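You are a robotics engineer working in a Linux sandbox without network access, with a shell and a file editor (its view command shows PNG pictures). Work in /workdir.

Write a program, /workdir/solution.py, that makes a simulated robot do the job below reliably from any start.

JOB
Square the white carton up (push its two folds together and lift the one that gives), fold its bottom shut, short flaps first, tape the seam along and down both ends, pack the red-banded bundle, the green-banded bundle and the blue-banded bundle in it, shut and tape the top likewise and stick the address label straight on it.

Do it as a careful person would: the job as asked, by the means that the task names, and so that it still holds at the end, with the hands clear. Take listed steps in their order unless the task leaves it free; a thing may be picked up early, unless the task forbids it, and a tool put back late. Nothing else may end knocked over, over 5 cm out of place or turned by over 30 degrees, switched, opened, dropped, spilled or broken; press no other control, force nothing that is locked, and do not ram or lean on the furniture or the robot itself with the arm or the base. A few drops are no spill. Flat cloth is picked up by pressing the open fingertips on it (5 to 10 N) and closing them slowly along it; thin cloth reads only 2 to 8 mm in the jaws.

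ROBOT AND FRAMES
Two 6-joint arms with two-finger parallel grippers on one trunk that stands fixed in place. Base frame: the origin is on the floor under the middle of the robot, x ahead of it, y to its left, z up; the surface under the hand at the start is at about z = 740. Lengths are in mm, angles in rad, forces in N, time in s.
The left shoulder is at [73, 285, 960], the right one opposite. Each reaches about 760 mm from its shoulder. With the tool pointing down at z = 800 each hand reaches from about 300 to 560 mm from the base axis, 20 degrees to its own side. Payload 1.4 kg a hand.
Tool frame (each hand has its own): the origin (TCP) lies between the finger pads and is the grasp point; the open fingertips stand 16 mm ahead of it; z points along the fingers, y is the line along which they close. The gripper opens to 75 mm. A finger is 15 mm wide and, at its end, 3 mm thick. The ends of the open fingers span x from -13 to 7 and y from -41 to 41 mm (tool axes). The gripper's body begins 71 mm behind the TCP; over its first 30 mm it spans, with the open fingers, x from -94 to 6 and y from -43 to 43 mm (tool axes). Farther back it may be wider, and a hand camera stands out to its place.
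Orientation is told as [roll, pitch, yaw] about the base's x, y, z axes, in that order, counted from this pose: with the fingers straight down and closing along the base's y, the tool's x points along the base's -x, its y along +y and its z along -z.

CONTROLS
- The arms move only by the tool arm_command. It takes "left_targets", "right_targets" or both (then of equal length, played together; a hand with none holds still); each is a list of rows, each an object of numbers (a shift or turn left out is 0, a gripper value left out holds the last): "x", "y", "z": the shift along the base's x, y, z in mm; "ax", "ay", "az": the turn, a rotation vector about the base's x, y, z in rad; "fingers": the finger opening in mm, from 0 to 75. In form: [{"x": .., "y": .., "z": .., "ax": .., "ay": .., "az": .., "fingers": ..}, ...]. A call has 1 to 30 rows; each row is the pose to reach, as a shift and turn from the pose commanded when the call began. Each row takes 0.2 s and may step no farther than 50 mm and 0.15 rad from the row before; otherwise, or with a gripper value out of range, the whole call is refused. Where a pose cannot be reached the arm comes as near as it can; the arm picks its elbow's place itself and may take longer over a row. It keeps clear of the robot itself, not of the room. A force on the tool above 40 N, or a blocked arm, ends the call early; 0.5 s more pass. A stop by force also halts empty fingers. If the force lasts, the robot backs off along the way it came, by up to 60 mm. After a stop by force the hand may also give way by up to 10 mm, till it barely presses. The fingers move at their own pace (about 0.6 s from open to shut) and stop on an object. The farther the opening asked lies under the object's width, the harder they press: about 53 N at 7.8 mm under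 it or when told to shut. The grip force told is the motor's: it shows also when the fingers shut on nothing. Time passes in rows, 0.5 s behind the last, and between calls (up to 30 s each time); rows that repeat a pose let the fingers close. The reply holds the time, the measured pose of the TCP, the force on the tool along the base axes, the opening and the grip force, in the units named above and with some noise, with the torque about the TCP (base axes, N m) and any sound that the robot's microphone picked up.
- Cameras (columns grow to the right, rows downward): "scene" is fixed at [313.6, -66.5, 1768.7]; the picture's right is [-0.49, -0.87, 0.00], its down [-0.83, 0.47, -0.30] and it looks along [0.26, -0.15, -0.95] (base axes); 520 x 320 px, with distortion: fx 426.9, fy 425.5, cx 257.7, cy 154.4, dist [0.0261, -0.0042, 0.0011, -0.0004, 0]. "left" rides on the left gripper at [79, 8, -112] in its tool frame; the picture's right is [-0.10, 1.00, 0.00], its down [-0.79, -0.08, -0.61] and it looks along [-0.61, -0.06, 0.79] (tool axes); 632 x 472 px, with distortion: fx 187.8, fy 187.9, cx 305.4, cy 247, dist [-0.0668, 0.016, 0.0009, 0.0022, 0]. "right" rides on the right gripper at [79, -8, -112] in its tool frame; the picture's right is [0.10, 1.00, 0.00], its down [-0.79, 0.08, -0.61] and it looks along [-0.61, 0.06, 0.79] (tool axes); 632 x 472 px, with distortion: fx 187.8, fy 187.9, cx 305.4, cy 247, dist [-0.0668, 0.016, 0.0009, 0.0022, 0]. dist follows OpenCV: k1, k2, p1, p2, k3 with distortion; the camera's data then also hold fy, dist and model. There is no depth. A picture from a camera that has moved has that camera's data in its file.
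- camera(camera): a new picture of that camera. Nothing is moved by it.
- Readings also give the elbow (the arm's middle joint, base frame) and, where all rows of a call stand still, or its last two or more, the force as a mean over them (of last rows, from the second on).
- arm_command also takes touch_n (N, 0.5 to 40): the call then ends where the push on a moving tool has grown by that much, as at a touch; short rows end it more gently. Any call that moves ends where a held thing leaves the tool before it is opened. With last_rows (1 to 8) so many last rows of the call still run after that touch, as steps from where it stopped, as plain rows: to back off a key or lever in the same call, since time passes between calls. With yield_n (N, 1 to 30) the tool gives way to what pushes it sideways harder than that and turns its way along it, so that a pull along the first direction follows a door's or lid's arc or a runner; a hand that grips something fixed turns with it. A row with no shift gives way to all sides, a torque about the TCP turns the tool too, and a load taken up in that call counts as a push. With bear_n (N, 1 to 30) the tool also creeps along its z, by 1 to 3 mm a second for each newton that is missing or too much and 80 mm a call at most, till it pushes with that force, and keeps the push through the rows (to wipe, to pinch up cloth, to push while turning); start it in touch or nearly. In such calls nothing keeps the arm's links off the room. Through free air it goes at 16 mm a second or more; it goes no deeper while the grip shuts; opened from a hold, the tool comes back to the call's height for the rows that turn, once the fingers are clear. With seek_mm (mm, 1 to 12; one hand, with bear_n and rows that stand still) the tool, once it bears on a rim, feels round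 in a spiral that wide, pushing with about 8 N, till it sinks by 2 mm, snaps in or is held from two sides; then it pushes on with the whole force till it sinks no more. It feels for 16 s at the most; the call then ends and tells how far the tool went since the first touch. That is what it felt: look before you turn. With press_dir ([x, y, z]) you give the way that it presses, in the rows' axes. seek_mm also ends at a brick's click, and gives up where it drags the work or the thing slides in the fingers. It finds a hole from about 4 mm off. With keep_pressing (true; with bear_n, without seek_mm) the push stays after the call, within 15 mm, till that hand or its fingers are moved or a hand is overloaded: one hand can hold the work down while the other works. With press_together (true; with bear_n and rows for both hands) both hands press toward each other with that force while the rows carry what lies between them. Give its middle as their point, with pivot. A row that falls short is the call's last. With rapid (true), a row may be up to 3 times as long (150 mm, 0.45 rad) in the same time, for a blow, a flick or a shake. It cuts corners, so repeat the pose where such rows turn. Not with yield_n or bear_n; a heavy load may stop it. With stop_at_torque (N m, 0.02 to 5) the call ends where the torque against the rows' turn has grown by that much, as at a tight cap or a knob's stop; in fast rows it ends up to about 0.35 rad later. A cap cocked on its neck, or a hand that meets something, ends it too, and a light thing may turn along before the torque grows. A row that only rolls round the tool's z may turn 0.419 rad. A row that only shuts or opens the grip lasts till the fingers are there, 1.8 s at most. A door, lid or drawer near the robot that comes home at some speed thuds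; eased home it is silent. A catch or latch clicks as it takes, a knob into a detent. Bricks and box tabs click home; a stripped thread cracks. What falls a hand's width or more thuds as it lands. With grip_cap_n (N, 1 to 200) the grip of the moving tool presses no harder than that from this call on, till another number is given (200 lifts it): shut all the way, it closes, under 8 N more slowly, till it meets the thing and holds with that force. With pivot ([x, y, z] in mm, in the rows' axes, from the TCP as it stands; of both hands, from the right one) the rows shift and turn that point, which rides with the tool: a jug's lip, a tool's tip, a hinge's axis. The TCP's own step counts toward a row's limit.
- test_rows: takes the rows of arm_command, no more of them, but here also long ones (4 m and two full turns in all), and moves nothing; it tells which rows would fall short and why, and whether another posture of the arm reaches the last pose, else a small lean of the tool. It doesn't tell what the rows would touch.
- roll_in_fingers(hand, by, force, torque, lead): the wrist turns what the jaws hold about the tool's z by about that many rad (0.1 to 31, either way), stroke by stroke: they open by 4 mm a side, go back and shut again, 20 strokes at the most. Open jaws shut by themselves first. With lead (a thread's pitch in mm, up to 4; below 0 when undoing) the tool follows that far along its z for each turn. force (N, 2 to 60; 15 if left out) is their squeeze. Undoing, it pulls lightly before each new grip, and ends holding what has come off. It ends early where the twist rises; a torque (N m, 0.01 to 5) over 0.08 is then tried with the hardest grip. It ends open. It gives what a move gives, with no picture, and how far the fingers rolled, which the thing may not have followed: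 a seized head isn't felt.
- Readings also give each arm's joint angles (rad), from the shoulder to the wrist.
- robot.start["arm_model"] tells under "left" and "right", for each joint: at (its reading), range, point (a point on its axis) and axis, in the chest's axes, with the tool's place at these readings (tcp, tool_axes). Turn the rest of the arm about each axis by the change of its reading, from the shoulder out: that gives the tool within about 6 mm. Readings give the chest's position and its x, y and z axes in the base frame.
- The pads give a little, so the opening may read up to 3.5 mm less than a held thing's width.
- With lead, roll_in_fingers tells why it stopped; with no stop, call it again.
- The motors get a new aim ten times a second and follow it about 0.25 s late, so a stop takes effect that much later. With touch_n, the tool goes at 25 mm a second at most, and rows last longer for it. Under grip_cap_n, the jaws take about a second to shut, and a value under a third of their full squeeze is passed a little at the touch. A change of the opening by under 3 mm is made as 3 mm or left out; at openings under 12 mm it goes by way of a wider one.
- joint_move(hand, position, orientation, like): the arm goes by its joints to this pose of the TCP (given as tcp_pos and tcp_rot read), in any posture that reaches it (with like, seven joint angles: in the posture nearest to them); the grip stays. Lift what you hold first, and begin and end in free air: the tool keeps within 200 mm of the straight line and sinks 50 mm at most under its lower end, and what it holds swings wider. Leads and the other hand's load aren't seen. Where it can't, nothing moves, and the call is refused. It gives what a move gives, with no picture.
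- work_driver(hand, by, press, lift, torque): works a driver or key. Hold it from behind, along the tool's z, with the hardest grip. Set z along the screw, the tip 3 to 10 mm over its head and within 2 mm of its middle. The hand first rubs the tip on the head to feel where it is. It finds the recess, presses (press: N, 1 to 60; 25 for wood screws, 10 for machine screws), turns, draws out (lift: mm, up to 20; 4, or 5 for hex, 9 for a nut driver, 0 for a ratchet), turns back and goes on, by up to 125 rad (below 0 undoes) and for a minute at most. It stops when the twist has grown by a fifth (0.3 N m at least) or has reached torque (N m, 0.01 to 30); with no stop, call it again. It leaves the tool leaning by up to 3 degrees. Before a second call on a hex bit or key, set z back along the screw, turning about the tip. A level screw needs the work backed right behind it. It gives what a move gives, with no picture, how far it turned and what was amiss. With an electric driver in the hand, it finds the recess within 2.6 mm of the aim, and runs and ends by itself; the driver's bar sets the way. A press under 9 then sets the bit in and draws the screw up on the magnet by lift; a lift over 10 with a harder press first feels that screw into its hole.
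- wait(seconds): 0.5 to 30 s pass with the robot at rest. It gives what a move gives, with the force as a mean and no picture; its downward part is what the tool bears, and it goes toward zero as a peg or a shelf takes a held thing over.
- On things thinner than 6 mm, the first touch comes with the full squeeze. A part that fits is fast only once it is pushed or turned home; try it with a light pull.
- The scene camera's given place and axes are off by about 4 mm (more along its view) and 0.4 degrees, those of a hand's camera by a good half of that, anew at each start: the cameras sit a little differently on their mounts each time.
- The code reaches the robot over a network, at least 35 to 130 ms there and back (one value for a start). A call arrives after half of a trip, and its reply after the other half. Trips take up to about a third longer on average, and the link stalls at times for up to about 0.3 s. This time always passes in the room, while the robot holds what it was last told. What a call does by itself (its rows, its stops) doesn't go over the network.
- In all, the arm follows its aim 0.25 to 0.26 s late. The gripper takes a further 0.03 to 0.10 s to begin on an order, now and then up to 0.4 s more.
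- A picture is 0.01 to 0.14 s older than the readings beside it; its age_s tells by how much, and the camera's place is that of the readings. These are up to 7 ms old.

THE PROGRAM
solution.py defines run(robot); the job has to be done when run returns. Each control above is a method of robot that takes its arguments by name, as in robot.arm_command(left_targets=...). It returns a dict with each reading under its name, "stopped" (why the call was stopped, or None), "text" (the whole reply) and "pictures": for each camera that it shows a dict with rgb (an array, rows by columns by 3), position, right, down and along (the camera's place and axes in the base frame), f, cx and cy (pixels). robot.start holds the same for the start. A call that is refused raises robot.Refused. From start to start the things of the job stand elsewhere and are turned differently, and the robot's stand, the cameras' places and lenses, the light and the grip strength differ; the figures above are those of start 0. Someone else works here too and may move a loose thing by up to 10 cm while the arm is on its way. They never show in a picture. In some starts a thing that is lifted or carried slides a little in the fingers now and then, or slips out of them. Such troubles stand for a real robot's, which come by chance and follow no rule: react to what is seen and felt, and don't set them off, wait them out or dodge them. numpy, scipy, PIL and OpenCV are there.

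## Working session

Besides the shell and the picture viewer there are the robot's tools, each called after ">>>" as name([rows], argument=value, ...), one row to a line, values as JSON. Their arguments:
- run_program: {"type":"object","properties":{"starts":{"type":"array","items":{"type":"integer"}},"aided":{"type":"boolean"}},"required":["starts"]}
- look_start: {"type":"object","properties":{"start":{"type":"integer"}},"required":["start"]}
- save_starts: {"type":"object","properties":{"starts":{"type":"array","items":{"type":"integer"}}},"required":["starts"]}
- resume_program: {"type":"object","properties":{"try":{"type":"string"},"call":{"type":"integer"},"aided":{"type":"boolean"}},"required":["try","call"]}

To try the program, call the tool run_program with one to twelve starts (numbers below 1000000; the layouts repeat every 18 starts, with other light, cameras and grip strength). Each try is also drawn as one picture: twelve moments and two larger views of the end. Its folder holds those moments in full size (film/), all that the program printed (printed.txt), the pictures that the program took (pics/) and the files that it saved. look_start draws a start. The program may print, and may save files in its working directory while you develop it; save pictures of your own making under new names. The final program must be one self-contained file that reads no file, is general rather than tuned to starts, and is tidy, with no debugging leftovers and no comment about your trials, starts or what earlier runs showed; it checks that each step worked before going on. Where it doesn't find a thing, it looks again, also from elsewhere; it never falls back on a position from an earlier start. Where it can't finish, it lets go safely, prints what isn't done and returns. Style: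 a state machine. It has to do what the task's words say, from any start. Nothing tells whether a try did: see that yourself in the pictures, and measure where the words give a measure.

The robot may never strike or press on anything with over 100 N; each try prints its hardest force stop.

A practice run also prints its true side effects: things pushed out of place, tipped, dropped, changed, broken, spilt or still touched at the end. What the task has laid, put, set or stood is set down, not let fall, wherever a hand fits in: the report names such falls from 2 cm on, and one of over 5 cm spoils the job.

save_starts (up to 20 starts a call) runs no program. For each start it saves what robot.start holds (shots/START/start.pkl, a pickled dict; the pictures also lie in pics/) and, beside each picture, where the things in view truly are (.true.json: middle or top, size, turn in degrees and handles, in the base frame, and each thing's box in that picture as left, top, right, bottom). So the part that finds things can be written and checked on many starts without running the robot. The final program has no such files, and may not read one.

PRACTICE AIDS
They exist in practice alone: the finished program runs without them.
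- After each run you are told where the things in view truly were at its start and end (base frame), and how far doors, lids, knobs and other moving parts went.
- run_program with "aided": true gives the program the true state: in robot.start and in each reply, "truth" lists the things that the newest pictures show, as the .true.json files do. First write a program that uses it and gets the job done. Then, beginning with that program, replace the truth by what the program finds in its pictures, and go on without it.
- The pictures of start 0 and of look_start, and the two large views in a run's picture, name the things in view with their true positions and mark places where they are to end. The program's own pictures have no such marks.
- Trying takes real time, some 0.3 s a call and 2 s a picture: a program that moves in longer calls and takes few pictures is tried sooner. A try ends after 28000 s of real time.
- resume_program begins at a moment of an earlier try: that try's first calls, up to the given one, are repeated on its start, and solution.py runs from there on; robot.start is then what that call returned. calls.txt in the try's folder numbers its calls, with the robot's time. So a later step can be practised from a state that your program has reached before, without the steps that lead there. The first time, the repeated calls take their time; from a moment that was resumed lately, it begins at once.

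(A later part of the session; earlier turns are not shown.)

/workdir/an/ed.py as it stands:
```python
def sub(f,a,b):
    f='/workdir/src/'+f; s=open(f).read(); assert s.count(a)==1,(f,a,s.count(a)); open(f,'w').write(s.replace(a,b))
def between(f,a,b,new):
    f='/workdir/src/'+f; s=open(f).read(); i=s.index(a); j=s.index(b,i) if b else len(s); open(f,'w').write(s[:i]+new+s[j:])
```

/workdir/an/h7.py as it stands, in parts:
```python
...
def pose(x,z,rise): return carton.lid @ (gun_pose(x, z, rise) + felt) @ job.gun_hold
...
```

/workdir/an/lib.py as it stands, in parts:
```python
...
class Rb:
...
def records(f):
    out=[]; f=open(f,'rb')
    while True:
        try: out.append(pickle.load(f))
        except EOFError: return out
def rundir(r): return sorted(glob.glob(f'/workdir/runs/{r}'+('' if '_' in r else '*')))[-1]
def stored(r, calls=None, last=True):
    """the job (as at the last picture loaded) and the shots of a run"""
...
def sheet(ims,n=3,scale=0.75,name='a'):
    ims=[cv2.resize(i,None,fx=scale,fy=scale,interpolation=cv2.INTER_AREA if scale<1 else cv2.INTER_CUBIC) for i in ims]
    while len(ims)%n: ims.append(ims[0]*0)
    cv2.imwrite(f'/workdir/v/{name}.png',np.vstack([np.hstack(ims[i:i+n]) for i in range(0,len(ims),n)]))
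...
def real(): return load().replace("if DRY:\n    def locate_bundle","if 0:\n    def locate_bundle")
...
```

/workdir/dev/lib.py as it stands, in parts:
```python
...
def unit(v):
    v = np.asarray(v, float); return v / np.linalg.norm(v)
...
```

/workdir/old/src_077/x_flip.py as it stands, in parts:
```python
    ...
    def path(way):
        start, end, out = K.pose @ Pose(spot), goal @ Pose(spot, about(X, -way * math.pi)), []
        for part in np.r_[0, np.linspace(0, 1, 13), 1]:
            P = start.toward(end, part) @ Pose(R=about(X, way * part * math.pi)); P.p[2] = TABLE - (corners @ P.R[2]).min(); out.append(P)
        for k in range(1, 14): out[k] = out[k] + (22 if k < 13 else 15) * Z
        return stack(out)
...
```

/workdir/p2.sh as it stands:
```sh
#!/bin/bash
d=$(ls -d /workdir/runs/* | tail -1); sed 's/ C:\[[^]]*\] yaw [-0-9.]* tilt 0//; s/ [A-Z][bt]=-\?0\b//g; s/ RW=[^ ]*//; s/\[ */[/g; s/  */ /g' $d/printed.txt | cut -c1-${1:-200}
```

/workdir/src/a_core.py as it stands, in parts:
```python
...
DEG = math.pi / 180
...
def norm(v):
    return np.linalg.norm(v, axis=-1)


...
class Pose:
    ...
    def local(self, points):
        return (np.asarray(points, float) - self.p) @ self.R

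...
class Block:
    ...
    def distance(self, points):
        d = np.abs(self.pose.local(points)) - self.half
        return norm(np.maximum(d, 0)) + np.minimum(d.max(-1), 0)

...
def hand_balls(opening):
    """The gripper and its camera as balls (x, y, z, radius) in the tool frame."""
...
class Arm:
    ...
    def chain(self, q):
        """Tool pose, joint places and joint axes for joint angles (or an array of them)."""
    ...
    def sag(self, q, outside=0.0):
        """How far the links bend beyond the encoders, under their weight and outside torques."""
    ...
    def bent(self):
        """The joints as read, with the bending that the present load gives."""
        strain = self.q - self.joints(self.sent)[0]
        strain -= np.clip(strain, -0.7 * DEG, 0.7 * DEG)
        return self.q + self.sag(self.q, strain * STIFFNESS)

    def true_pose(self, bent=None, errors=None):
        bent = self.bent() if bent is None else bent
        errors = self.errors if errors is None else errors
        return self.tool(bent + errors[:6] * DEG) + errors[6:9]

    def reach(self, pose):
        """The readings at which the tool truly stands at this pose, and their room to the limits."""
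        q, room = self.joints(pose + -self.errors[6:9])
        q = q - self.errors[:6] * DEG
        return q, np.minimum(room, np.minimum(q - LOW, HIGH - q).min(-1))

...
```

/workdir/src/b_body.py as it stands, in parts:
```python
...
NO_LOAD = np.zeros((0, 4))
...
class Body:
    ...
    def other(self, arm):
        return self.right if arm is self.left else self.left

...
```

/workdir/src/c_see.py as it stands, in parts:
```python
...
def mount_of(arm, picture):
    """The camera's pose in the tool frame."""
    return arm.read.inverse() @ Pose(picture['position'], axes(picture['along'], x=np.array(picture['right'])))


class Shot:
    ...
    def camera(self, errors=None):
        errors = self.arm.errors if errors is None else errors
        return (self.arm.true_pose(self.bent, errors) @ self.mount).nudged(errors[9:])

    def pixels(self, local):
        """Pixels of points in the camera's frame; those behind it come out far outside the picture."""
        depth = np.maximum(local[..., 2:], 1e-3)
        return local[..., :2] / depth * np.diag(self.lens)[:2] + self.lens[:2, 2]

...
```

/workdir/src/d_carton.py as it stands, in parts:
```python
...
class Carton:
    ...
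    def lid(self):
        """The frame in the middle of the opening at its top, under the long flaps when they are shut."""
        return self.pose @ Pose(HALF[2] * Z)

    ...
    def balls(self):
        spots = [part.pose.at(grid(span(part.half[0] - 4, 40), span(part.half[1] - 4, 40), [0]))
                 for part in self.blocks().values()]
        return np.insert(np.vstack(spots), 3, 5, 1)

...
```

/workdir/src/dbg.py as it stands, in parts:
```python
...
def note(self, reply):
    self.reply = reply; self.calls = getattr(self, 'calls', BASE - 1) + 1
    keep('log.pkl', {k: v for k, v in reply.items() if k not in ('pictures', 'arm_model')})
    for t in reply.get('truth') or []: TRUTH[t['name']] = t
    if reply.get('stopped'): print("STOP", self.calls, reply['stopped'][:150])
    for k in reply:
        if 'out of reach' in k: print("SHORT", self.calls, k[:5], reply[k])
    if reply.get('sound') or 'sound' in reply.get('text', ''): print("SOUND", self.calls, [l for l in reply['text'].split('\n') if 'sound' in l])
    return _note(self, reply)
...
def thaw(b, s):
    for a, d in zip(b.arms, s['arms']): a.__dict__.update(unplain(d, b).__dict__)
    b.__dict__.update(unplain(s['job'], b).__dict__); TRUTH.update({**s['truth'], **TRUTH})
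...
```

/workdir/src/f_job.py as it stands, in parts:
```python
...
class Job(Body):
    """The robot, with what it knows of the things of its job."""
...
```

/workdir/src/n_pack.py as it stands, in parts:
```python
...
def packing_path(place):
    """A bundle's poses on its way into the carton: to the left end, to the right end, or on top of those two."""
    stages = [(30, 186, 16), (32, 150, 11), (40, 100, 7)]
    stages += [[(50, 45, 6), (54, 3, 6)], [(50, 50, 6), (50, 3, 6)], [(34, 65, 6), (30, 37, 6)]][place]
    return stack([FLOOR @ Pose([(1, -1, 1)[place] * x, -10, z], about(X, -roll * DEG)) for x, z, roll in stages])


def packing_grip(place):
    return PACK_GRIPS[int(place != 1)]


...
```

```bash
cd /workdir && sed -n 30,146p src/h_bundles.py; cat > an/i2.py <<'E'
exec(open('/workdir/an/lib.py').read())
exec(real())
job,shots=stored('099',[467])
L=records(rundir('099')+'/log.pkl')
K=job.carton; arm=job.right
for k,r in enumerate(L):
    n=402+k
    if n in (412,413,414) or n>=470:
        job.note(r); P=arm.true_pose(arm.q+arm.sag(arm.q))
        T={t['name']:t for t in r.get('truth') or []}
        c,rad=arm.balls(arm.q, arm.opening, NO_LOAD)
        d={nm:(b.distance(c)-rad) for nm,b in job.things.items()}
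        best=sorted(((round(v.min()),nm,int(v.argmin())) for nm,v in d.items()))[:3]
        print(n,np.round(P.p),np.round(P.R[:,2],2),np.round(arm.q,2),arm.force,best, T.get('red-banded bundle',{}).get('centre'))
print(hand_balls(55)[-9:], len(hand_balls(55)))
E
python3 an/i2.py; grep -n "pack" old/e/*.py old/x/*.py | head -20
```

```text
BUNDLE_BALLS = grid((-40, -13, 13, 40), (-18.5, 18.5), (9, 25), [9])
FOOT = grid((-49, -16, 16, 49), (-27.5, 0, 27.5), [17])
GRIPS, HOLDS, GRIP_COSTS = bundle_grips()
PACK_GRIPS = both_ways(stack([Pose([12, 0, 23], pitched(20))]))
SHELF_PLACES = slid(Pose(SHELF_TOP * Z), grid((75, 100), (-105, -10, 85), (-15, 0, 15)))


def grip_scores(job, arm, colour, pose, grips):
    """Scores grips of a bundle at a pose, and the way down to them."""
    options = dict(opening=70, touching=True, ignore=('arm', 'bundle ' + colour))
    return np.minimum(*(job.rate(arm, pose @ grips + height * Z, **options) for height in (0, 45)))


def find_bundle(job, colour):
    """Looks for a bundle where it was last, and then all over the table."""
    pose = job.bundles[colour]
    arm = job.nearer_arm(pose.p)
    job.rest(job.other(arm))
    found = locate_bundle([job.look_from(arm, pose.at(FOOT + 20 * Z))], colour, pose, 130)
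    if not found:
        job.rest(job.left)
        found = locate_bundle(overview(job), colour, flat_pose(450, -150, 0), (350, 500))
    if not found:
        raise Failed(f'the {colour}-banded bundle is lost')
    job.note_bundle(colour, found)


def pick_bundle(job, arm, colour, grip, hold):
    """Takes a bundle up with a grip that leaves it in this hold."""
    planned = job.bundles[colour]
    job.rest(job.other(arm))
    job.travel(arm, planned @ grip + 50 * Z, 74)
    pose = locate_bundle([job.shot(arm)], colour, planned, 120, rise=5)
    job.note_bundle(colour, pose) if pose else find_bundle(job, colour)
    if not pose or np.max(np.divide(planned.gap(pose), (30, 0.3))) > 1 or arm.reach(pose @ grip)[1] < -0.01:
        raise Failed(f'the {colour}-banded bundle is not where it was')
    job.move(arm, pose @ grip + 38 * Z)
    job.settle(arm, 1.5)
    job.move(arm, pose @ grip, speed=60)
    job.settle(arm, 2)
    if arm.true_pose().p[2] > arm.aim.pose.p[2] + 4 or not 46 < job.grip(arm, 0) < 67:
        job.grip(arm, 74)
        job.shift(arm, 50 * Z)
        raise Failed(f'the {colour}-banded bundle was not gripped')
    del job.things['bundle ' + colour]
    arm.hold(hold, BUNDLE_BALLS, 0.8)
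    job.shift(arm, 45 * Z, speed=80)


def carry_bundle(job, arm, colour, grip, hold, goal):
    pick_bundle(job, arm, colour, grip, hold)
    job.travel(arm, goal @ hold + 30 * Z)
    job.settle(arm, 3)
    job.move(arm, goal @ hold, speed=40)
    job.grip(arm, 72)
    job.note_bundle(colour, goal)
    job.shift(arm, 50 * Z)
    found = locate_bundle([job.shot(arm)], colour, goal, 30)
    job.note_bundle(colour, found) if found else find_bundle(job, colour)


def move_bundle(job, colour, goals, worth, good, least):
    """Carries a bundle to the goal of most worth that is good. Tells whether a grip above the least served."""
    goals, worth = goals[worth > 0], np.tile(worth[worth > 0], 2)
    goals, options = join(goals, goals @ Pose(R=about(Z, math.pi))), []
    for arm in job.arms:
        scores = grip_scores(job, arm, colour, job.bundles[colour], GRIPS)
        scores = np.where(scores > 0.15, np.minimum(scores, 0.8) - GRIP_COSTS, -9)
        usable = np.flatnonzero(scores.max(1) > least)
        ease = arm.reach(goals[:, None] @ HOLDS[usable, 0])[1] / 0.2
        total = np.where(ease > 0.25, worth[:, None] + 0.3 * np.minimum(ease, 1) + scores.max(1)[usable], -9)
        for k in np.flatnonzero(total.max(1, initial=-9) > -9):
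            options += [(total[k, n], arm, goals[k], usable[n], scores[usable[n]].argmax())
                        for n in np.argsort(-total[k])[:4] if total[k, n] > -9]
    for _, arm, goal, number, slant in sorted(options, key=lambda option: -option[0])[:400]:
        if grip_scores(job, arm, colour, goal, HOLDS[[number], slant])[0] > 0.3 and good(goal):
            carry_bundle(job, arm, colour, GRIPS[number, slant], HOLDS[number, slant], goal)
            return True
    return False


def to_shelf(job, colour, least):
    room = np.min([np.full(len(SHELF_PLACES.p), 60.0)]
                  + [bundle_block(pose).distance(SHELF_PLACES.at(FOOT)).min(-1)
                     for other, pose in job.bundles.items() if other != colour], 0)
    ease = np.minimum(*(job.right.reach(SHELF_PLACES[:, None] @ PACK_GRIPS + height * Z)[1] for height in (0, 60)))
    worth = np.where(room > 22, np.minimum(ease.max(1) / 0.25, 1), -1)
    return move_bundle(job, colour, SHELF_PLACES, worth - norm(SHELF_PLACES.p - job.bundles[colour].p) / 1500,
                       lambda goal: grip_scores(job, job.right, colour, goal, PACK_GRIPS).max() > 0.3, least)


def into_reach(job, colour, least):
    """Lays a bundle where it can be taken from above."""
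    pose = job.bundles[colour]
    goals = slid(pose, grid(span(240, 30), span(240, 30), np.arange(0, 180, 30)))
    room = job.table_room(goals.at(FOOT), ('bundle ' + colour,))
    goals, room = goals[room > 12], room[room > 12]
    upright = HOLDS[(HOLDS.R[:, 0, 2, 2] < -0.75) & (HOLDS.p[:, 0, 0] == 0), 0]
    ease = np.max([np.clip(arm.reach(goals[:, None] @ upright)[1] / 0.2, 0, 1).sum(1) for arm in job.arms], 0)
    worth = np.minimum(ease / 6, 1) + np.minimum(room, 40) / 100 - norm(goals.p - pose.p) / 1000 - 0.5
    return move_bundle(job, colour, goals, worth, lambda goal: max(
        grip_scores(job, arm, colour, goal, upright).max() for arm in job.arms) > 0.5, least)


def shelve(job):
    """Makes room on the table: the bundles wait on the robot's own shelf till the carton is ready."""
    for colour in BANDS:
        if 'bundle ' + colour not in job.things:
            find_bundle(job, colour)
    lying = [colour for colour, pose in job.bundles.items() if pose.p[2] < TABLE + 20]
    if not lying:
        return place_flat
    for least in (0.4, 0.1, -1):
        if any(move(job, colour, least) for move in (to_shelf, into_reach) for colour in lying):
            return shelve
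    raise Failed('no bundle can be reached')
412 [ 281. -434. 1136.] [ 0.48 -0.28 -0.83] [-0.56 -0.24  1.45  1.37  1.53 -0.01] [ 0.6 -0.6  0.6] [(240, 'carton front flap 1', 9), (241, 'carton right flap 1', 9), (274, 'bundle green', 0)] [77.0, -105.0, 873.0]
STOP 2 stopped in row 14 (right hand): the arm was blocked; the commanded pose is now the measured one
413 [ 444. -356.  872.] [ 0.45  0.85 -0.27] [-0.57  0.86  1.52  1.03  0.24 -0.42] [-0.6  0.1  1.1] [(28, 'carton right flap 1', 9), (34, 'leaflet', 47), (41, 'carton right wall', 30)] [77.0, -105.0, 873.0]
414 [ 437. -365.  898.] [ 0.42  0.8  -0.44] [-0.56  0.72  1.53  1.06  0.43 -0.36] [ 0.7 -0.7 -1. ] [(37, 'carton right flap 1', 9), (56, 'leaflet', 47), (66, 'carton right wall', 30)] [77.0, -105.0, 873.0]
470 [ 439. -182.  953.] [ 0.24  0.35 -0.9 ] [0.04 0.23 1.8  0.84 1.19 1.58] [-1.7  0.3 -1.3] [(46, 'carton front flap 1', 43), (51, 'carton back flap 1', 8), (51, 'carton right flap 1', 43)] [439.0, -169.0, 944.0]
471 [ 439. -181.  918.] [ 0.16  0.35 -0.92] [0.04 0.33 1.8  0.84 1.19 1.58] [-1.  -0.2  0. ] [(23, 'carton front flap 1', 43), (27, 'carton right flap 1', 43), (39, 'carton back flap 1', 13)] [439.0, -170.0, 910.0]
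472 [ 442. -174.  871.] [ 0.1   0.35 -0.93] [0.06 0.46 1.81 0.75 1.18 1.6 ] [-5.1 -1.1  0.5] [(16, 'carton right flap 1', 47), (17, 'carton back flap 1', 22), (19, 'carton front flap 1', 46)] [443.0, -163.0, 862.0]
473 [ 442. -164.  815.] [ 0.09  0.36 -0.93] [0.08 0.58 1.88 0.57 1.18 1.64] [-5.1  1.3  0.9] [(14, 'carton back flap 1', 22), (15, 'carton back wall', 22), (23, 'carton front flap 1', 46)] [443.0, -152.0, 806.0]
474 [ 460. -160.  787.] [ 0.16  0.36 -0.92] [0.09 0.66 1.9  0.39 1.19 1.64] [-1.8 -0.4  1.4] [(-2, 'carton back wall', 22), (1, 'carton back flap 1', 23), (17, 'carton left flap 1', 57)] [463.0, -149.0, 779.0]
475 [ 440. -183.  950.] [ 0.24  0.36 -0.9 ] [0.03 0.24 1.8  0.84 1.18 1.58] [5.9 1.1 0.2] [(45, 'carton front flap 1', 43), (48, 'carton back flap 1', 8), (48, 'carton right flap 1', 43)] [440.0, -170.0, 942.0]
[[ -77.    0.  -86.   19.]
 [ -11.    0.  -86.   19.]
 [ -44.    0. -120.   35.]
 [ -44.    0. -155.   35.]
 [ -44.    0. -190.   35.]
 [  10.    0. -125.   14.]
 [  40.    0. -125.   14.]
 [  82.   -9. -120.   24.]
 [  82.    9. -120.   24.]] 51
old/e/e57.py:7:    for place, c in enumerate(COLOURS): K = pack(b, T, K, c, place)
old/e/e58.py:8:    for place, c in list(enumerate(COLOURS))[1:]: K = pack(b, T, K, c, place)
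old/x/x_pack.py:18:def packing_path(K, place):
old/x/x_pack.py:38:def packable(b, P):
old/x/x_pack.py:82:        value = np.where(room > 15, packable(b, S), -1)
old/x/x_pack.py:93:def pack(b, T, K, c, place):
old/x/x_pack.py:94:    R = b.right; name = 'bundle ' + c; B = MEMO[c] if DRY else true_bundle(c); r = pick_scores(b, R, name, B, (), PACK_GRIPS); path = packing_path(K, place)
old/x/x_pack.py:95:    print('pack', c, r, b.rate(R, path, opening=60, ignore=('arm', 'carton')), hand_room(K, path, 70)); rest(b, b.left); grasp(b, R, c, B, PACK_GRIPS[r.argmax()])
old/x/x_pack.py:96:    b.travel(R, path[0] + 6 * Z, margin=10); b.settle(R); snap(b, R, 'over' + c); K = show_box(b); K.pose = level(K.pose); path = packing_path(K, place)
```

```bash
cd /workdir && sed -n 10,36p old/x/x_pack.py | cut -c1-220; sed -n 93,110p old/x/x_pack.py | cut -c1-220; grep -l "^pack " runs/*/printed.txt; for f in $(grep -l "^pack " runs/*/printed.txt | tail -2); do grep -v '^ *$' $f | cut -c1-200 | head -30; done
```

```text
def true_bundle(c):
    t = TRUTH[f'{c}-banded bundle']; return flat_pose(*t['centre'][:2], t['yaw'] * DEG, t['centre'][2] - 17)
def pick_scores(b, arm, name, B, ignore=(), GRIPS=GRIPS):
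    P = B @ GRIPS; ignore = ('arm', name) + ignore
    r = np.minimum(b.rate(arm, P, opening=68, touching=True, ignore=ignore), b.rate(arm, P + 45 * Z, opening=68, touching=True, ignore=ignore))
    return r - np.abs(GRIPS.p[:, 0]) / 200
PACK_GRIP = Pose([12, 0, 23], about(Y, 20 * DEG) @ READ_UPRIGHT)
PACK_GRIPS = stack([PACK_GRIP, Pose(R=about(Z, math.pi)) @ PACK_GRIP])
def packing_path(K, place):
    """Tool poses that take a bundle down into the carton: to its far end, its near end, or on top of those two."""
    t = K.pose.R[:, 0] * np.sign(K.pose.R[1, 0]); F = Pose(K.pose.p - 44.5 * Z, axes(Z, x=t)); end = (1, -1, 1)[place]
    stages = [(30, 186, 16), (32, 150, 11), (40, 100, 7)] + [[(50, 45, 6), (54, 3, 6)], [(50, 50, 6), (50, 3, 6)], [(34, 65, 6), (30, 37, 6)]][place]
    return stack([F @ Pose([end * s, -10, h], about(X, -roll * DEG)) @ PACK_GRIPS[int(end > 0)] for s, h, roll in stages])
FOOT = np.array([(x, y, 17) for x in (-49, -16, 16, 49) for y in (-27.5, 27.5)] + [(-49, 0, 17), (49, 0, 17)])
def put_bundle(b, c, B): b.things['bundle ' + c] = block(B, (-49, -27.5, 0), (49, 27.5, 34))
def floor_room(b, T, points, ignore):
    least = T.local(points)[..., :2].min(-1) + 10
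    for n, t in b.things.items():
        if not n.startswith(ignore): least = np.minimum(least, t.distance(points))
    return least.min(-1)
def grasp(b, arm, c, B, g):
    P = B @ g; b.travel(arm, P + 45 * Z, 70); b.settle(arm); snap(b, arm, 'pre' + c); b.move(arm, P, speed=60); b.settle(arm, 2); o = b.grip(arm, 0); b.things.pop('bundle ' + c)
    arm.load = np.c_[g.local(BUNDLE_BALLS[:, :3]), BUNDLE_BALLS[:, 3]]; b.shift(arm, 45 * Z, speed=80); print('grasp', c, o, arm.opening, TRUTH[c + '-banded bundle']['centre'], np.round((arm.true_pose() @ g.inverse()).at
def release(b, arm, opening):
    b.follow({arm: [Step(arm.aim.pose + -2 * Z, -1.5 * Z)]}, 30); b.grip(arm, opening); arm.load = np.zeros((0, 4))
def spots_on(b, T, ignore):
    P = stack([flat_pose(x, y, a * DEG) for x in range(250, 701, 25) for y in range(-450, 251, 25) for a in range(-90, 90, 30)])
def pack(b, T, K, c, place):
    R = b.right; name = 'bundle ' + c; B = MEMO[c] if DRY else true_bundle(c); r = pick_scores(b, R, name, B, (), PACK_GRIPS); path = packing_path(K, place)
    print('pack', c, r, b.rate(R, path, opening=60, ignore=('arm', 'carton')), hand_room(K, path, 70)); rest(b, b.left); grasp(b, R, c, B, PACK_GRIPS[r.argmax()])
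    b.travel(R, path[0] + 6 * Z, margin=10); b.settle(R); snap(b, R, 'over' + c); K = show_box(b); K.pose = level(K.pose); path = packing_path(K, place)
    for n in range(1, 5): b.move(R, path[n], speed=60); show_box(b, n); brief(b, R)
    release(b, R, 70); snap(b, R, 'in' + c); b.follow({R: [Step(path[n]) for n in (3, 2, 1, 0)]}, 80); snap(b, R, 'out' + c); K = show_box(b); t = TRUTH[c + '-banded bundle']; print(K.pose.local(t['centre']), t['yaw'], t
runs/073_start1/printed.txt
runs/074_start1/printed.txt
[305] box [ 443. -146.  793.] yaw -94 xz -0.00 zz 1.00 th 87 Lb90 Rb90 Fb90 Bb90 fit 3
move green left True 1.33 [ 45. 150. 900.] -45
grasp green 0.0 0.0 [615.0, 103.0, 757.0] [610. 103. 779.]
SHORT 318 left  row 16 (row 16: the arm would meet the robot's body; short by 11.0 mm and 0.035 rad)
SHORT 319 left  row 1 (row 1: the arm would meet the robot's body; short by 8.0 mm and 0.035 rad)
SHORT 322 left  row 1 (row 1: the arm would meet the robot's body; short by 21.0 mm and 0.087 rad)
move blue left False 0.71 [575.  75. 740.] -150
{'name': 'blue-banded bundle', 'centre': [587.0, 65.0, 757.0], 'size': [98.0, 55.0, 34.0], 'yaw': -152.0, 'tilt': 0, 'foot_top_z': [740.0, 774.0]}
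move blue left True 1.3 [  45. -150.  900.] 150
grasp blue 54.7 54.7 [578.0, 65.0, 787.0] [573.  72. 778.]
move red left False 0.49 [575.  50. 740.] 120
{'name': 'red-banded bundle', 'centre': [668.0, 70.0, 757.0], 'size': [98.0, 55.0, 34.0], 'yaw': 143.0, 'tilt': 0, 'foot_top_z': [740.0, 774.0]}
move red left True 1.07 [ 45. -25. 900.] 75
grasp red 54.3 54.3 [658.0, 70.0, 790.0] [661.  72. 787.]
pack red -0.99 18
grasp red 54.3 54.3 [45.0, -15.0, 914.0] [ 44. -15. 912.]
[388]1 box [ 446. -148.  793.] yaw -97 xz 0.00 zz 1.00 th 87 Lb90 Rb90 Fb90 Bb90 fit 3
   r [ 443. -146.  907.] off[-0. -0.  1.] F[ 0. -0. -1.]
[389]2 box [ 446. -148.  793.] yaw -97 xz 0.00 zz 1.00 th 87 Lb90 Rb90 Fb90 Bb90 fit 3
   r [ 443. -145.  868.] off[-0.  0.  2.] F[ 0. -1. -0.]
[390]3 box [ 446. -148.  793.] yaw -97 xz 0.00 zz 1.00 th 87 Lb90 Rb90 Fb90 Bb90 fit 3
   r [ 443. -146.  833.] off[ 0. -0.  2.] F[ 1. -0. -1.]
[391]4 box [ 446. -148.  793.] yaw -97 xz 0.00 zz 1.00 th 87 Lb90 Rb90 Fb90 Bb90 fit 3
   r [ 457. -146.  802.] off[1. 1. 4.] F[-1.  0. -0.]
[392]5 box [ 446. -148.  793.] yaw -97 xz 0.00 zz 1.00 th 87 Lb90 Rb90 Fb90 Bb90 fit 3
   r [ 474. -155.  768.] off[-1. -0.  4.] F[-2. -0. -1.]
[397] box [ 446. -148.  793.] yaw -97 xz 0.00 zz 1.00 th 87 Lb90? Rb90 Fb90 Bb90 fit 3
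[ 11.39  22.23 -30.11] -95.0 3
pack green -2.87 1
Traceback (most recent call last):
[397] box [ 446. -148.  793.] yaw -97 xz 0.00 zz 1.00 th 87 Lb90? Rb90 Fb90 Bb90 fit 3
move green left True 1.46 [ 60. 125. 856.] -15
grasp green 54.3 54.3 [585.0, 136.0, 791.0] [585. 142. 792.]
pack green 0.52 42
grasp green 54.3 54.3 [55.0, 128.0, 911.0] [ 54. 127. 910.]
[431]1 box [ 437. -150.  793.] yaw -91 xz -0.00 zz 1.00 th 87 Lb90 Rb90? Fb90 Bb90
   r [453. -90. 912.] off[0. 0. 3.] F[ 0. -1. -0.]
[432]2 box [ 437. -150.  793.] yaw -91 xz -0.00 zz 1.00 th 87 Lb90 Rb90? Fb90 Bb90
   r [454. -84. 872.] off[-0. -1.  3.] F[-1.  0. -1.]
[433]3 box [ 437. -151.  793.] yaw -91 xz -0.00 zz 1.00 th 87 Lb90 Rb90 Fb90 Bb90
   r [454. -81. 836.] off[-0.  1.  2.] F[-1. -0.  0.]
[434]4 box [ 437. -151.  793.] yaw -91 xz -0.00 zz 1.00 th 87 Lb90 Rb90 Fb90 Bb90
   r [439. -82. 803.] off[-2. -1.  2.] F[2. 0. 0.]
[435]5 box [ 437. -150.  793.] yaw -91 xz 0.00 zz 1.00 th 87 Lb90 Rb90 Fb90 Bb90
   r [433. -80. 791.] off[11. -1. 25.] F[ 4.  2. -9.]
[440] box [ 441. -148.  793.] yaw -94 xz -0.00 zz 1.00 th 87 Lb90 Rb90? Fb90 Bb90
[-57.42   6.95 152.71] -101.0 32
pack blue 0.76 18
grasp blue 54.3 54.3 [43.0, -148.0, 915.0] [  43. -148.  914.]
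[456]1 box [ 440. -149.  793.] yaw -94 xz 0.00 zz 1.00 th 87 Lb90? Rb90 Fb90 Bb90
   r [ 440. -148.  910.] off[-1. -0.  5.] F[-2.  1. -0.]
[457]2 box [ 440. -149.  793.] yaw -94 xz 0.00 zz 1.00 th 87 Lb90? Rb90 Fb90 Bb90
   r [ 440. -149.  872.] off[-0. -1.  6.] F[-1. -0. -1.]
[458]3 box [ 440. -149.  793.] yaw -94 xz 0.00 zz 1.00 th 87 Lb90? Rb90 Fb90 Bb90
   r [ 439. -149.  836.] off[-2. -1.  6.] F[-1. -0.  0.]
[459]4 box [ 440. -148.  793.] yaw -94 xz -0.00 zz 1.00 th 87 Lb90 Rb90 Fb90 Bb90
   r [ 430. -148.  817.] off[-3. -1.  6.] F[-2.  0.  0.]
[460]5 box [ 439. -148.  793.] yaw -94 xz -0.00 zz 1.00 th 87 Lb90 Rb90 Fb90 Bb90
   r [ 424. -147.  800.] off[ 2. -0.  6.] F[3. 0. 1.]
[465] box [ 439. -148.  793.] yaw -94 xz 0.00 zz 1.00 th 87 Lb90? Rb90 Fb90 Bb90 fit 3
```

```bash
cd /workdir && ls runs | grep -E "^07[4-9]" ; for r in 075 076; do for f in runs/$r*/printed.txt; do echo $f; grep -v '^ *$' $f | cut -c1-150 | grep -A1 -E "\]4 |^pack|^\[ *-?[0-9.]+ " | head -30; done; done; cat > an/i3.py <<'E'
exec(open('/workdir/an/lib.py').read())
exec(real())
job,shots=stored('099',[467])
L=records(rundir('099')+'/log.pkl')
print(L[11]['text'][:900])
arm=job.right; K=job.carton
for k in (71,72):
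    job.note(L[k]); q=arm.q; t,pl,w=arm.chain(q+arm.errors[:6]*DEG); print('cross',K.lid.local(pl[4]+arm.errors[6:9]),'wrist',K.lid.local(pl[3]+arm.errors[6:9]),'j5 axis',w[4]@K.pose.R,'j6',w[5]@K.pose.R)
for place in range(3):
    for P in packing_path(place)[-1:]:
        q=arm.reach(K.pose@P@packing_grip(place))[0]; t,pl,w=arm.chain(q+arm.errors[:6]*DEG); print(place,np.round(q,2),'cross',K.lid.local(pl[4]+arm.errors[6:9]),'wrist',K.lid.local(pl[3]+arm.errors[6:9]),'j5 axis',w[4]@K.pose.R)
E
python3 an/i3.py
```

```text
074_start1
075_start1
076_start1
077_start1
078_start0
078_start11
078_start13
078_start15
078_start16
078_start17
078_start2
078_start3
078_start5
078_start6
078_start7
078_start8
079_start1
079_start17
079_start2
079_start6
079_start8
079_start9
runs/075_start1/printed.txt
runs/076_start1/printed.txt
t: 785.4
left_tcp_pos: [314.0, 239.6, 1138.8]
left_tcp_rot: [0.007, -0.595, -0.258]
left_contact_force: [0.1, -0.5, -0.7]
left_moment: [0.03, -0.02, -0.01]
left_opening: 0.0
left_grasp_force: 37.9
left_joint angles: [0.232, -0.239, 0.0, 1.433, 1.353, 1.562, -0.023]
left_elbow: [17.9, 310.1, 1216.2]
right_tcp_pos: [447.1, -359.5, 880.4]
right_tcp_rot: [1.333, -0.14, -0.466]
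right_contact_force: [-0.6, 0.1, 1.1]
right_moment: [0.04, -0.01, 0.0]
right_opening: 0.0
right_grasp_force: 37.9
right_joint angles: [-0.565, 0.859, 0.0, 1.524, 1.026, 0.243, -0.417]
right_elbow: [246.1, -418.1, 1132.9]
right joints allow a turn about the tool's z of: [2.618, -1.571]
the right forearm leant on something, up to 18 N
chest position: [-0.2, -0.1, 960.0]
chest axes: [[1.0, 0.0, 0.0], [0.0, 1.0, 0.0], [0.0, 0.0, 1.0]]
stops so far: 2, the hardest at 40 N
stopped in row 14 (right hand): the arm was blocked;
cross [ 63.83  -7.25 117.2 ] wrist [ 64.43 -17.94 190.42] j5 axis [ 0.06 -0.99 -0.14] j6 [-0.36  0.12 -0.93]
cross [61.08 -0.01 87.81] wrist [ 62.14 -16.79 159.88] j5 axis [ 0.06 -0.97 -0.23] j6 [-0.36  0.19 -0.91]
0 [0.1  0.7  1.9  0.44 1.2  1.65] cross [56.22 -7.17 71.32] wrist [ 56.98 -16.89 144.68] j5 axis [ 0.08 -0.99 -0.13]
1 [ 0.4   0.81  1.69  0.71  1.9  -1.18] cross [-60.22  -7.17  71.32] wrist [-61.15  -4.78 145.28] j5 axis [ 0.36 -0.93  0.03]
2 [0.04 0.61 1.88 0.57 1.19 1.58] cross [ 80.22  -7.17 105.32] wrist [ 80.33 -15.25 178.88] j5 axis [ 0.01 -0.99 -0.11]
```

```bash
cd /workdir && grep -v '^ *$' runs/076*/printed.txt | cut -c1-170 | head -24; cat > an/i4.py <<'E'
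exec(open('/workdir/an/lib.py').read())
import re,collections
seen=collections.Counter()
for d in sorted(glob.glob('/workdir/runs/*')):
    if not os.path.exists(d+'/log.pkl'): continue
    try: L=records(d+'/log.pkl')
    except Exception as e: continue
    for k,r in enumerate(L):
        for line in r.get('text','').split('\n'):
            if not re.match(r'(t|left_\w+( angles)?|right_\w+( angles)?|chest \w+|stops so far|truth|.*joints allow.*):',line) and line.strip():
                key=re.sub(r'-?[\d.]+','#',line)[:110]; seen[key]+=1
                if 'leant' in line and os.path.basename(d)>'078': print(os.path.basename(d),k,line,r['right_joint angles'] if 'right' in line else r['left_joint angles'])
for k,v in seen.most_common(40): print(v,k)
E
python3 an/i4.py | cut -c1-200
```

```text
[467] box [ 439. -148.  793.] yaw -94  th 87 L-1 R0 F1 B-1
iron left left 0.77 -30 0 25
[472]0 box [ 439. -148.  793.] yaw -94  th 87 L0 R0 F1 B-1
   l [-108.  -26.   67.] off[ 4. -1.  2.] F[-1. -4. -3.]
[473]0 box [ 439. -148.  793.] yaw -94  th 87 L1 R0 F1 B-1
   l [-108.  -26.   67.] off[ 4. -1.  2.] F[ 1. -2. -7.]
[474]12 box [ 439. -148.  793.] yaw -94  th 87 L11 R0 F1 B-1
   l [-93. -25.  66.] off[ 2. -0.  2.] F[ 3.  2. -8.]
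[475]25 box [ 439. -148.  793.] yaw -94  th 87 L27 R0 F1 B-1
   l [-74. -24.  60.] off[5. 0. 1.] F[-1. -3. -8.]
[476]40 box [ 439. -148.  793.] yaw -94  th 87 L44 R0 F1 B-1
   l [-56. -23.  46.] off[ 6.  0. -3.] F[ 0.  3. -6.]
[477]55 box [ 439. -148.  793.] yaw -94  th 87 L61 R0 F1 B-1
   l [-43. -21.  27.] off[ 4.  1. -8.] F[ 3.  8. -5.]
[478]70 box [ 439. -148.  793.] yaw -94  th 87 L69 R0 F1 B-1
   l [-38. -21.  17.] off[-1.  1. -1.] F[ 4.  3. -6.]
[479]85 box [ 439. -148.  793.] yaw -94  th 87 L89 R0 F1 B-1
   l [-35. -21.  -1.] off[-2.  0.  1.] F[-3. -6. -8.]
[480]96 box [ 439. -148.  793.] yaw -94  th 87 L90 R0 F1 B-1
   l [-34. -21.  -6.] off[-2.  1. 11.] F[  2.   1. -11.]
[481]free box [ 439. -148.  793.] yaw -94  th 87 L47 R0 F1 B-1
iron right right 1.0 0 0 0
[487]0 box [ 439. -148.  793.] yaw -94  th 87 L47 R0 F1 B-1
   r [113.   0.  63.] off[ 0. -0. -2.] F[-1. -2. -1.]Traceback (most recent call last):
  File "/workdir/an/i4.py", line 9, in <module>
    for line in r.get('text','').split('\n'):
                ^^^^^
AttributeError: 'list' object has no attribute 'get'
```

```bash
cd /workdir && sed -i "s/    for k,r in enumerate(L):/    for k,r in enumerate(L):\n        if not isinstance(r,dict): continue/" an/i4.py && python3 an/i4.py | cut -c1-200; grep -v '^ *$' runs/075*/printed.txt | cut -c1-170 | head -24;
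```

```text
089_start6 59 the right forearm leant on something, up to 9 N [0.047, 0.775, 0.0, 1.253, 1.176, 0.812, 1.412]
089_start6 60 the right forearm leant on something, up to 9 N [0.049, 0.773, 0.0, 1.253, 1.176, 0.812, 1.414]
089_start6 62 the right forearm leant on something, up to 7 N [0.049, 0.773, 0.0, 1.253, 1.176, 0.812, 1.414]
089_start6 63 the right forearm leant on something, up to 6 N [0.049, 0.773, 0.0, 1.253, 1.175, 0.812, 1.414]
089_start6 64 the right forearm leant on something, up to 6 N [0.049, 0.773, 0.0, 1.253, 1.175, 0.812, 1.414]
089_start6 65 the right forearm leant on something, up to 6 N [0.049, 0.773, 0.0, 1.255, 1.175, 0.812, 1.414]
089_start6 66 the right forearm leant on something, up to 6 N [0.049, 0.773, 0.0, 1.255, 1.175, 0.812, 1.414]
089_start6 67 the right forearm leant on something, up to 6 N [0.049, 0.773, 0.0, 1.255, 1.175, 0.812, 1.414]
089_start6 68 the right forearm leant on something, up to 6 N [0.049, 0.773, 0.0, 1.255, 1.175, 0.812, 1.414]
089_start6 69 the right forearm leant on something, up to 6 N [0.049, 0.773, 0.0, 1.255, 1.173, 0.812, 1.414]
089_start6 70 the right forearm leant on something, up to 6 N [0.049, 0.773, 0.0, 1.255, 1.173, 0.812, 1.414]
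089_start6 71 the right forearm leant on something, up to 6 N [0.049, 0.773, 0.0, 1.255, 1.171, 0.812, 1.414]
089_start6 72 the right forearm leant on something, up to 5 N [-0.143, 0.723, 0.0, 0.904, 1.492, 0.756, 1.295]
090_start6 9 the right forearm leant on something, up to 7 N [0.093, 0.686, 0.0, 1.435, 0.963, 0.799, 1.508]
090_start6 18 the right forearm leant on something, up to 4 N [0.093, 0.686, 0.0, 1.435, 0.967, 0.799, 1.508]
090_start6 22 the right forearm leant on something, up to 5 N [0.093, 0.679, 0.0, 1.428, 0.942, 0.773, 1.525]
091_start6 86 the right forearm leant on something, up to 14 N [1.239, 0.953, 0.0, 1.822, -1.257, 2.524, -1.712]
091_start6 87 the right forearm leant on something, up to 7 N [-0.141, 0.007, 0.0, 2.197, -0.613, 1.112, -0.291]
096_start6 13 the right forearm leant on something, up to 8 N [-0.3, 1.208, 0.0, 0.885, 1.255, 0.822, -0.36]
096_start6 14 the right forearm leant on something, up to 16 N [-0.3, 1.216, 0.0, 0.878, 1.246, 0.824, -0.363]
096_start6 17 the right forearm leant on something, up to 16 N [-0.309, 1.236, 0.0, 0.841, 1.253, 0.836, -0.372]
096_start6 18 the right forearm leant on something, up to 19 N [-0.309, 1.232, 0.0, 0.852, 1.246, 0.848, -0.374]
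096_start6 19 the right forearm leant on something, up to 20 N [-0.309, 1.232, 0.0, 0.857, 1.237, 0.86, -0.375]
096_start6 20 the right forearm leant on something, up to 21 N [-0.311, 1.229, 0.0, 0.864, 1.223, 0.871, -0.377]
096_start6 21 the right forearm leant on something, up to 21 N [-0.312, 1.234, 0.0, 0.85, 1.225, 0.885, -0.386]
096_start6 22 the right forearm leant on something, up to 22 N [-0.314, 1.227, 0.0, 0.871, 1.185, 0.895, -0.386]
096_start6 23 the right forearm leant on something, up to 22 N [-0.318, 1.232, 0.0, 0.857, 1.178, 0.906, -0.393]
096_start6 24 the right forearm leant on something, up to 23 N [-0.314, 1.236, 0.0, 0.852, 1.175, 0.92, -0.398]
096_start6 25 the right forearm leant on something, up to 24 N [-0.316, 1.241, 0.0, 0.84, 1.169, 0.932, -0.4]
096_start6 26 the right forearm leant on something, up to 25 N [-0.318, 1.243, 0.0, 0.838, 1.166, 0.941, -0.403]
096_start6 27 the right forearm leant on something, up to 28 N [-0.316, 1.237, 0.0, 0.85, 1.148, 0.953, -0.408]
096_start6 28 the right forearm leant on something, up to 27 N [-0.318, 1.241, 0.0, 0.848, 1.148, 0.967, -0.41]
096_start6 29 the right forearm leant on something, up to 29 N [-0.319, 1.239, 0.0, 0.852, 1.121, 0.979, -0.414]
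096_start6 30 the right forearm leant on something, up to 28 N [-0.321, 1.239, 0.0, 0.855, 1.107, 0.988, -0.414]
096_start6 31 the right forearm leant on something, up to 28 N [-0.321, 1.243, 0.0, 0.846, 1.11, 0.99, -0.415]
096_start6 32 the right forearm leant on something, up to 29 N [-0.321, 1.244, 0.0, 0.843, 1.112, 0.991, -0.417]
096_start6 33 the right forearm leant on something, up to 27 N [-0.323, 1.243, 0.0, 0.848, 1.108, 0.991, -0.417]
096_start6 34 the right forearm leant on something, up to 27 N [-0.325, 1.246, 0.0, 0.843, 1.11, 0.991, -0.417]
096_start6 35 the right forearm leant on something, up to 26 N [-0.325, 1.246, 0.0, 0.841, 1.112, 0.993, -0.417]
096_start6 36 the right forearm leant on something, up to 28 N [-0.325, 1.248, 0.0, 0.841, 1.112, 0.993, -0.415]
096_start6 37 the right forearm leant on something, up to 24 N [-0.325, 1.246, 0.0, 0.845, 1.108, 0.995, -0.414]
096_start6 38 the right forearm leant on something, up to 19 N [-0.325, 1.25, 0.0, 0.845, 1.108, 0.995, -0.412]
096_start6 39 the right forearm leant on something, up to 22 N [-0.318, 1.232, 0.0, 0.869, 1.278, 0.824, -0.375]
097_start6 21 the right forearm leant on something, up to 4 N [1.204, 1.068, 0.0, 1.644, -1.138, 2.587, -1.73]
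097_start6 23 the right forearm leant on something, up to 4 N [1.204, 1.07, 0.0, 1.644, -1.138, 2.587, -1.73]
097_start6 27 the right forearm leant on something, up to 6 N [1.185, 1.068, 0.0, 1.674, -1.15, 2.595, -1.723]
097_start6 28 the right forearm leant on something, up to 5 N [1.187, 1.068, 0.0, 1.674, -1.148, 2.594, -1.723]
097_start6 29 the right forearm leant on something, up to 9 N [1.18, 1.058, 0.0, 1.698, -1.161, 2.592, -1.716]
097_start6 30 the right forearm leant on something, up to 7 N [1.176, 1.056, 0.0, 1.712, -1.183, 2.58, -1.559]
097_start6 31 the right forearm leant on something, up to 7 N [1.183, 1.056, 0.0, 1.712, -1.199, 2.566, -1.56]
097_start6 34 the right forearm leant on something, up to 7 N [1.147, 0.567, 0.0, 1.927, -0.93, 2.517, -0.859]
099_start6 11 the right forearm leant on something, up to 18 N [-0.565, 0.859, 0.0, 1.524, 1.026, 0.243, -0.417]
099_start6 29 the right forearm leant on something, up to 8 N [-0.623, 1.028, 0.0, 1.541, 1.082, 0.227, -0.649]
099_start6 72 the right forearm leant on something, up to 4 N [0.089, 0.66, 0.0, 1.897, 0.387, 1.185, 1.641]
099_start6 73 the right forearm leant on something, up to 4 N [0.033, 0.241, 0.0, 1.805, 0.838, 1.185, 1.58]
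1721 taken
158 left_mean force: [#, #, #]
158 right_mean force: [#, #, #]
56 the right forearm leant on something, up to # N
49 right hand out of reach, approached as far as the arm can: row # (row #: the arm would meet the robot's body; 
47 heard: rip
11 heard: rip, rip
9 right hand out of reach, approached as far as the arm can: row # (row #: the arm would meet the other arm; sho
8 left hand out of reach, approached as far as the arm can: row # (row #: the arm would meet the robot's body; s
7 heard: snap
6 left hand out of reach, approached as far as the arm can: row # (row #: the arm would meet the other arm; shor
4 stopped in row # (left hand): the arm was blocked; the commanded pose is now the measured one
4 stopped in row # (left hand): the arm was blocked (hand on something outside); the commanded pose is now the m
4 stopped in row # (right hand): the force on the tool passed its limit at # N (the readings are from after the 
3 stopped in row # (right hand): the arm was blocked; the commanded pose is now the measured one
2 heard: thud
2 stopped in row # (right hand): the held thing left the tool; the commanded pose is now the measured one
2 heard: snap, rip
2 heard: rip, rip, rip
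2 heard: rip, rip, rip, rip, rip, rip
1 right hand out of reach, approached as far as the arm can: row # (row #: the arm can't take that pose from thi
1 stopped in row # (left hand): the arm was blocked (hand on the other arm); the commanded pose is now the measu
1 right hand out of reach, approached as far as the arm can: row # (row #: joint # at its end (# is at the shoul
1 heard: snap, rip, rip
1 stopped in row # (right hand): the arm was blocked (forearm on something outside); the commanded pose is now t
1 heard: rip, rip, rip, rip, rip
[305] box [ 443. -146.  793.] yaw -94 xz -0.00 zz 1.00 th 87 Lb90 Rb90 Fb90 Bb90
move green left True 1.27 [  60. -105.  856.] 180
grasp green 0.0 0.0 [615.0, 103.0, 757.0] [604. 106. 781.]
Traceback (most recent call last):
  File "solution.py", line 1301, in run
    shelve(b, T, K, list(COLOURS))
    ~~~~~~^^^^^^^^^^^^^^^^^^^^^^^^
  File "solution.py", line 1232, in shelve
    moved = move_bundle(b, T, k, MEMO[k], S, value, lambda P: pick_scores(b, b.right, 'bundle ' + k, P, (), PACK_GRIPS).max() > 0.4)
  File "solution.py", line 1216, in move_bundle
    if carry: grasp(b, arm, c, B, g); b.travel(arm, P[i] @ g + 30 * Z); b.settle(arm); b.move(arm, P[i] @ g, speed=50); release(b, arm, 70); b.move(arm, P[i] @ g + 45 * Z
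                                      ~~~~~~~~^^^^^^^^^^^^^^^^^^^^^^^^
  File "solution.py", line 533, in travel
    return self.play({arm: [(arm.order(q), fingers) for q in path]})
           ~~~~~~~~~^^^^^^^^^^^^^^^^^^^^^^^^^^^^^^^^^^^^^^^^^^^^^^^^
  File "solution.py", line 862, in g
    dump(self, False); r = f(self, *a, **k); dump(self); return r
                           ~^^^^^^^^^^^^^^^
  File "solution.py", line 358, in play
    reply = self.note(self.robot.arm_command(**targets, **options))
```

```bash
cd /workdir && cat > /tmp/e.py <<'E'
import sys; sys.path.insert(0,'/workdir/an')
from ed import *
sub('dbg.py','''    if reply.get('sound') or''','''    for l in reply.get('text', '').split('\\n'):
        if 'leant' in l: print("LEAN", self.calls, l[4:9], l.split(',')[-1], l[10:18])
    if reply.get('sound') or''')
E
python3 /tmp/e.py; cat > an/i5.py <<'E'
exec(open('/workdir/an/lib.py').read())
exec(real())
cands=[]
for d in sorted(glob.glob('/workdir/runs/09*'))+sorted(glob.glob('/workdir/runs/08[5-9]*')):
    if not os.path.exists(d+'/shots.pkl'): continue
    job=Job(Rb(1))
    for call,name,pic,fz,T in records(d+'/shots.pkl'):
        thaw(job,fz); arm=getattr(job,name); o=job.other(arm)
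        cam=arm.true_pose()@mount_of(arm,pic)
        t,pl,w=o.chain(o.bent()+o.errors[:6]*DEG); c=cam.local(pl[4]+o.errors[6:9])
        if c[2]>80 and abs(c[0]/c[2])<1.1 and -0.9<c[1]/c[2]<0.9 and norm(c)<450:
            v=unit(pl[4]-cam.p); cands.append((round(norm(c)),os.path.basename(d),call,round(abs(v@w[4]),2),round(abs(v@w[3]),2)))
for c in sorted(cands)[:25]: print(c)
E
python3 an/i5.py
```

```text
(314, '086_start6', 209, np.float64(0.73), np.float64(0.24))
(320, '088_start6', 290, np.float64(0.21), np.float64(0.97))
(321, '089_start6', 338, np.float64(0.33), np.float64(0.94))
(322, '088_start6', 266, np.float64(0.59), np.float64(0.76))
(322, '091_start6', 312, np.float64(0.44), np.float64(0.9))
(324, '090_start6', 338, np.float64(0.36), np.float64(0.93))
(345, '092_start6', 345, np.float64(0.43), np.float64(0.84))
(349, '091_start6', 333, np.float64(0.67), np.float64(0.69))
(386, '090_start6', 359, np.float64(0.55), np.float64(0.81))
(387, '085_start6', 187, np.float64(0.74), np.float64(0.67))
```

```bash
cd /workdir && cat > an/i6.py <<'E'
exec(open('/workdir/an/lib.py').read())
exec(real())
ims=[]
for r,call in (('088_start6',290),('086_start6',209),('089_start6',338),('088_start6',266),('091_start6',333),('085_start6',187)):
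    job,(s,)=stored(r,[call]); o=job.other(s.arm); cam=s.camera()
    t,pl,w=o.chain(o.bent()+o.errors[:6]*DEG); pl=pl+o.errors[6:9]
    k=4; im=cv2.resize((255*(s.rgb/255.)**0.55).astype(np.uint8)[...,::-1],None,fx=k,fy=k,interpolation=cv2.INTER_CUBIC)
    px=lambda p:(s.pixels(cam.local(p))+0.5)*k
    for base,way,col in ((pl[4],w[4],(0,255,0)),(pl[3],w[3],(0,0,255)),(pl[4],w[5],(255,0,0))):
        for d in range(-80,81,20): cv2.circle(im,tuple(px(base+d*way).astype(int)),3 if d>=0 else 2,col,-1 if d>=0 else 1)
    c,rad=o.balls(o.q,o.opening,NO_LOAD)
    for p,r_ in zip(c,rad):
        if r_>=19: cv2.circle(im,tuple(px(p).astype(int)),int(k*r_*s.lens[0,0]/cam.local(p)[2]),(0,255,255),1)
    u,v=px(pl[4]).astype(int); im=np.pad(im,((300,300),(300,300),(0,0)))[v+300-230:v+300+230,u+300-230:u+300+230]
    ims.append(im[::-1,::-1].copy()); print(r,call,o.name,np.round(o.q,2))
sheet(ims,3,1.0)
E
python3 an/i6.py
```

```text
088_start6 290 right [-0.38  0.14  2.02  1.04  1.05  1.23]
086_start6 209 left [1.05 0.41 1.34 0.72 2.14 0.62]Traceback (most recent call last):
  File "/workdir/an/i6.py", line 13, in <module>
    if r_>=19: cv2.circle(im,tuple(px(p).astype(int)),int(k*r_*s.lens[0,0]/cam.local(p)[2]),(0,255,255),1)
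               ~~~~~~~~~~^^^^^^^^^^^^^^^^^^^^^^^^^^^^^^^^^^^^^^^^^^^^^^^^^^^^^^^^^^^^^^^^^^^^^^^^^^^^^^^^^
cv2.error: OpenCV(4.12.0) /io/opencv/modules/imgproc/src/drawing.cpp:1912: error: (-215:Assertion failed) radius >= 0 && thickness <= MAX_THICKNESS && 0 <= shift && shift <= XY_SHIFT in function 'circle'
```

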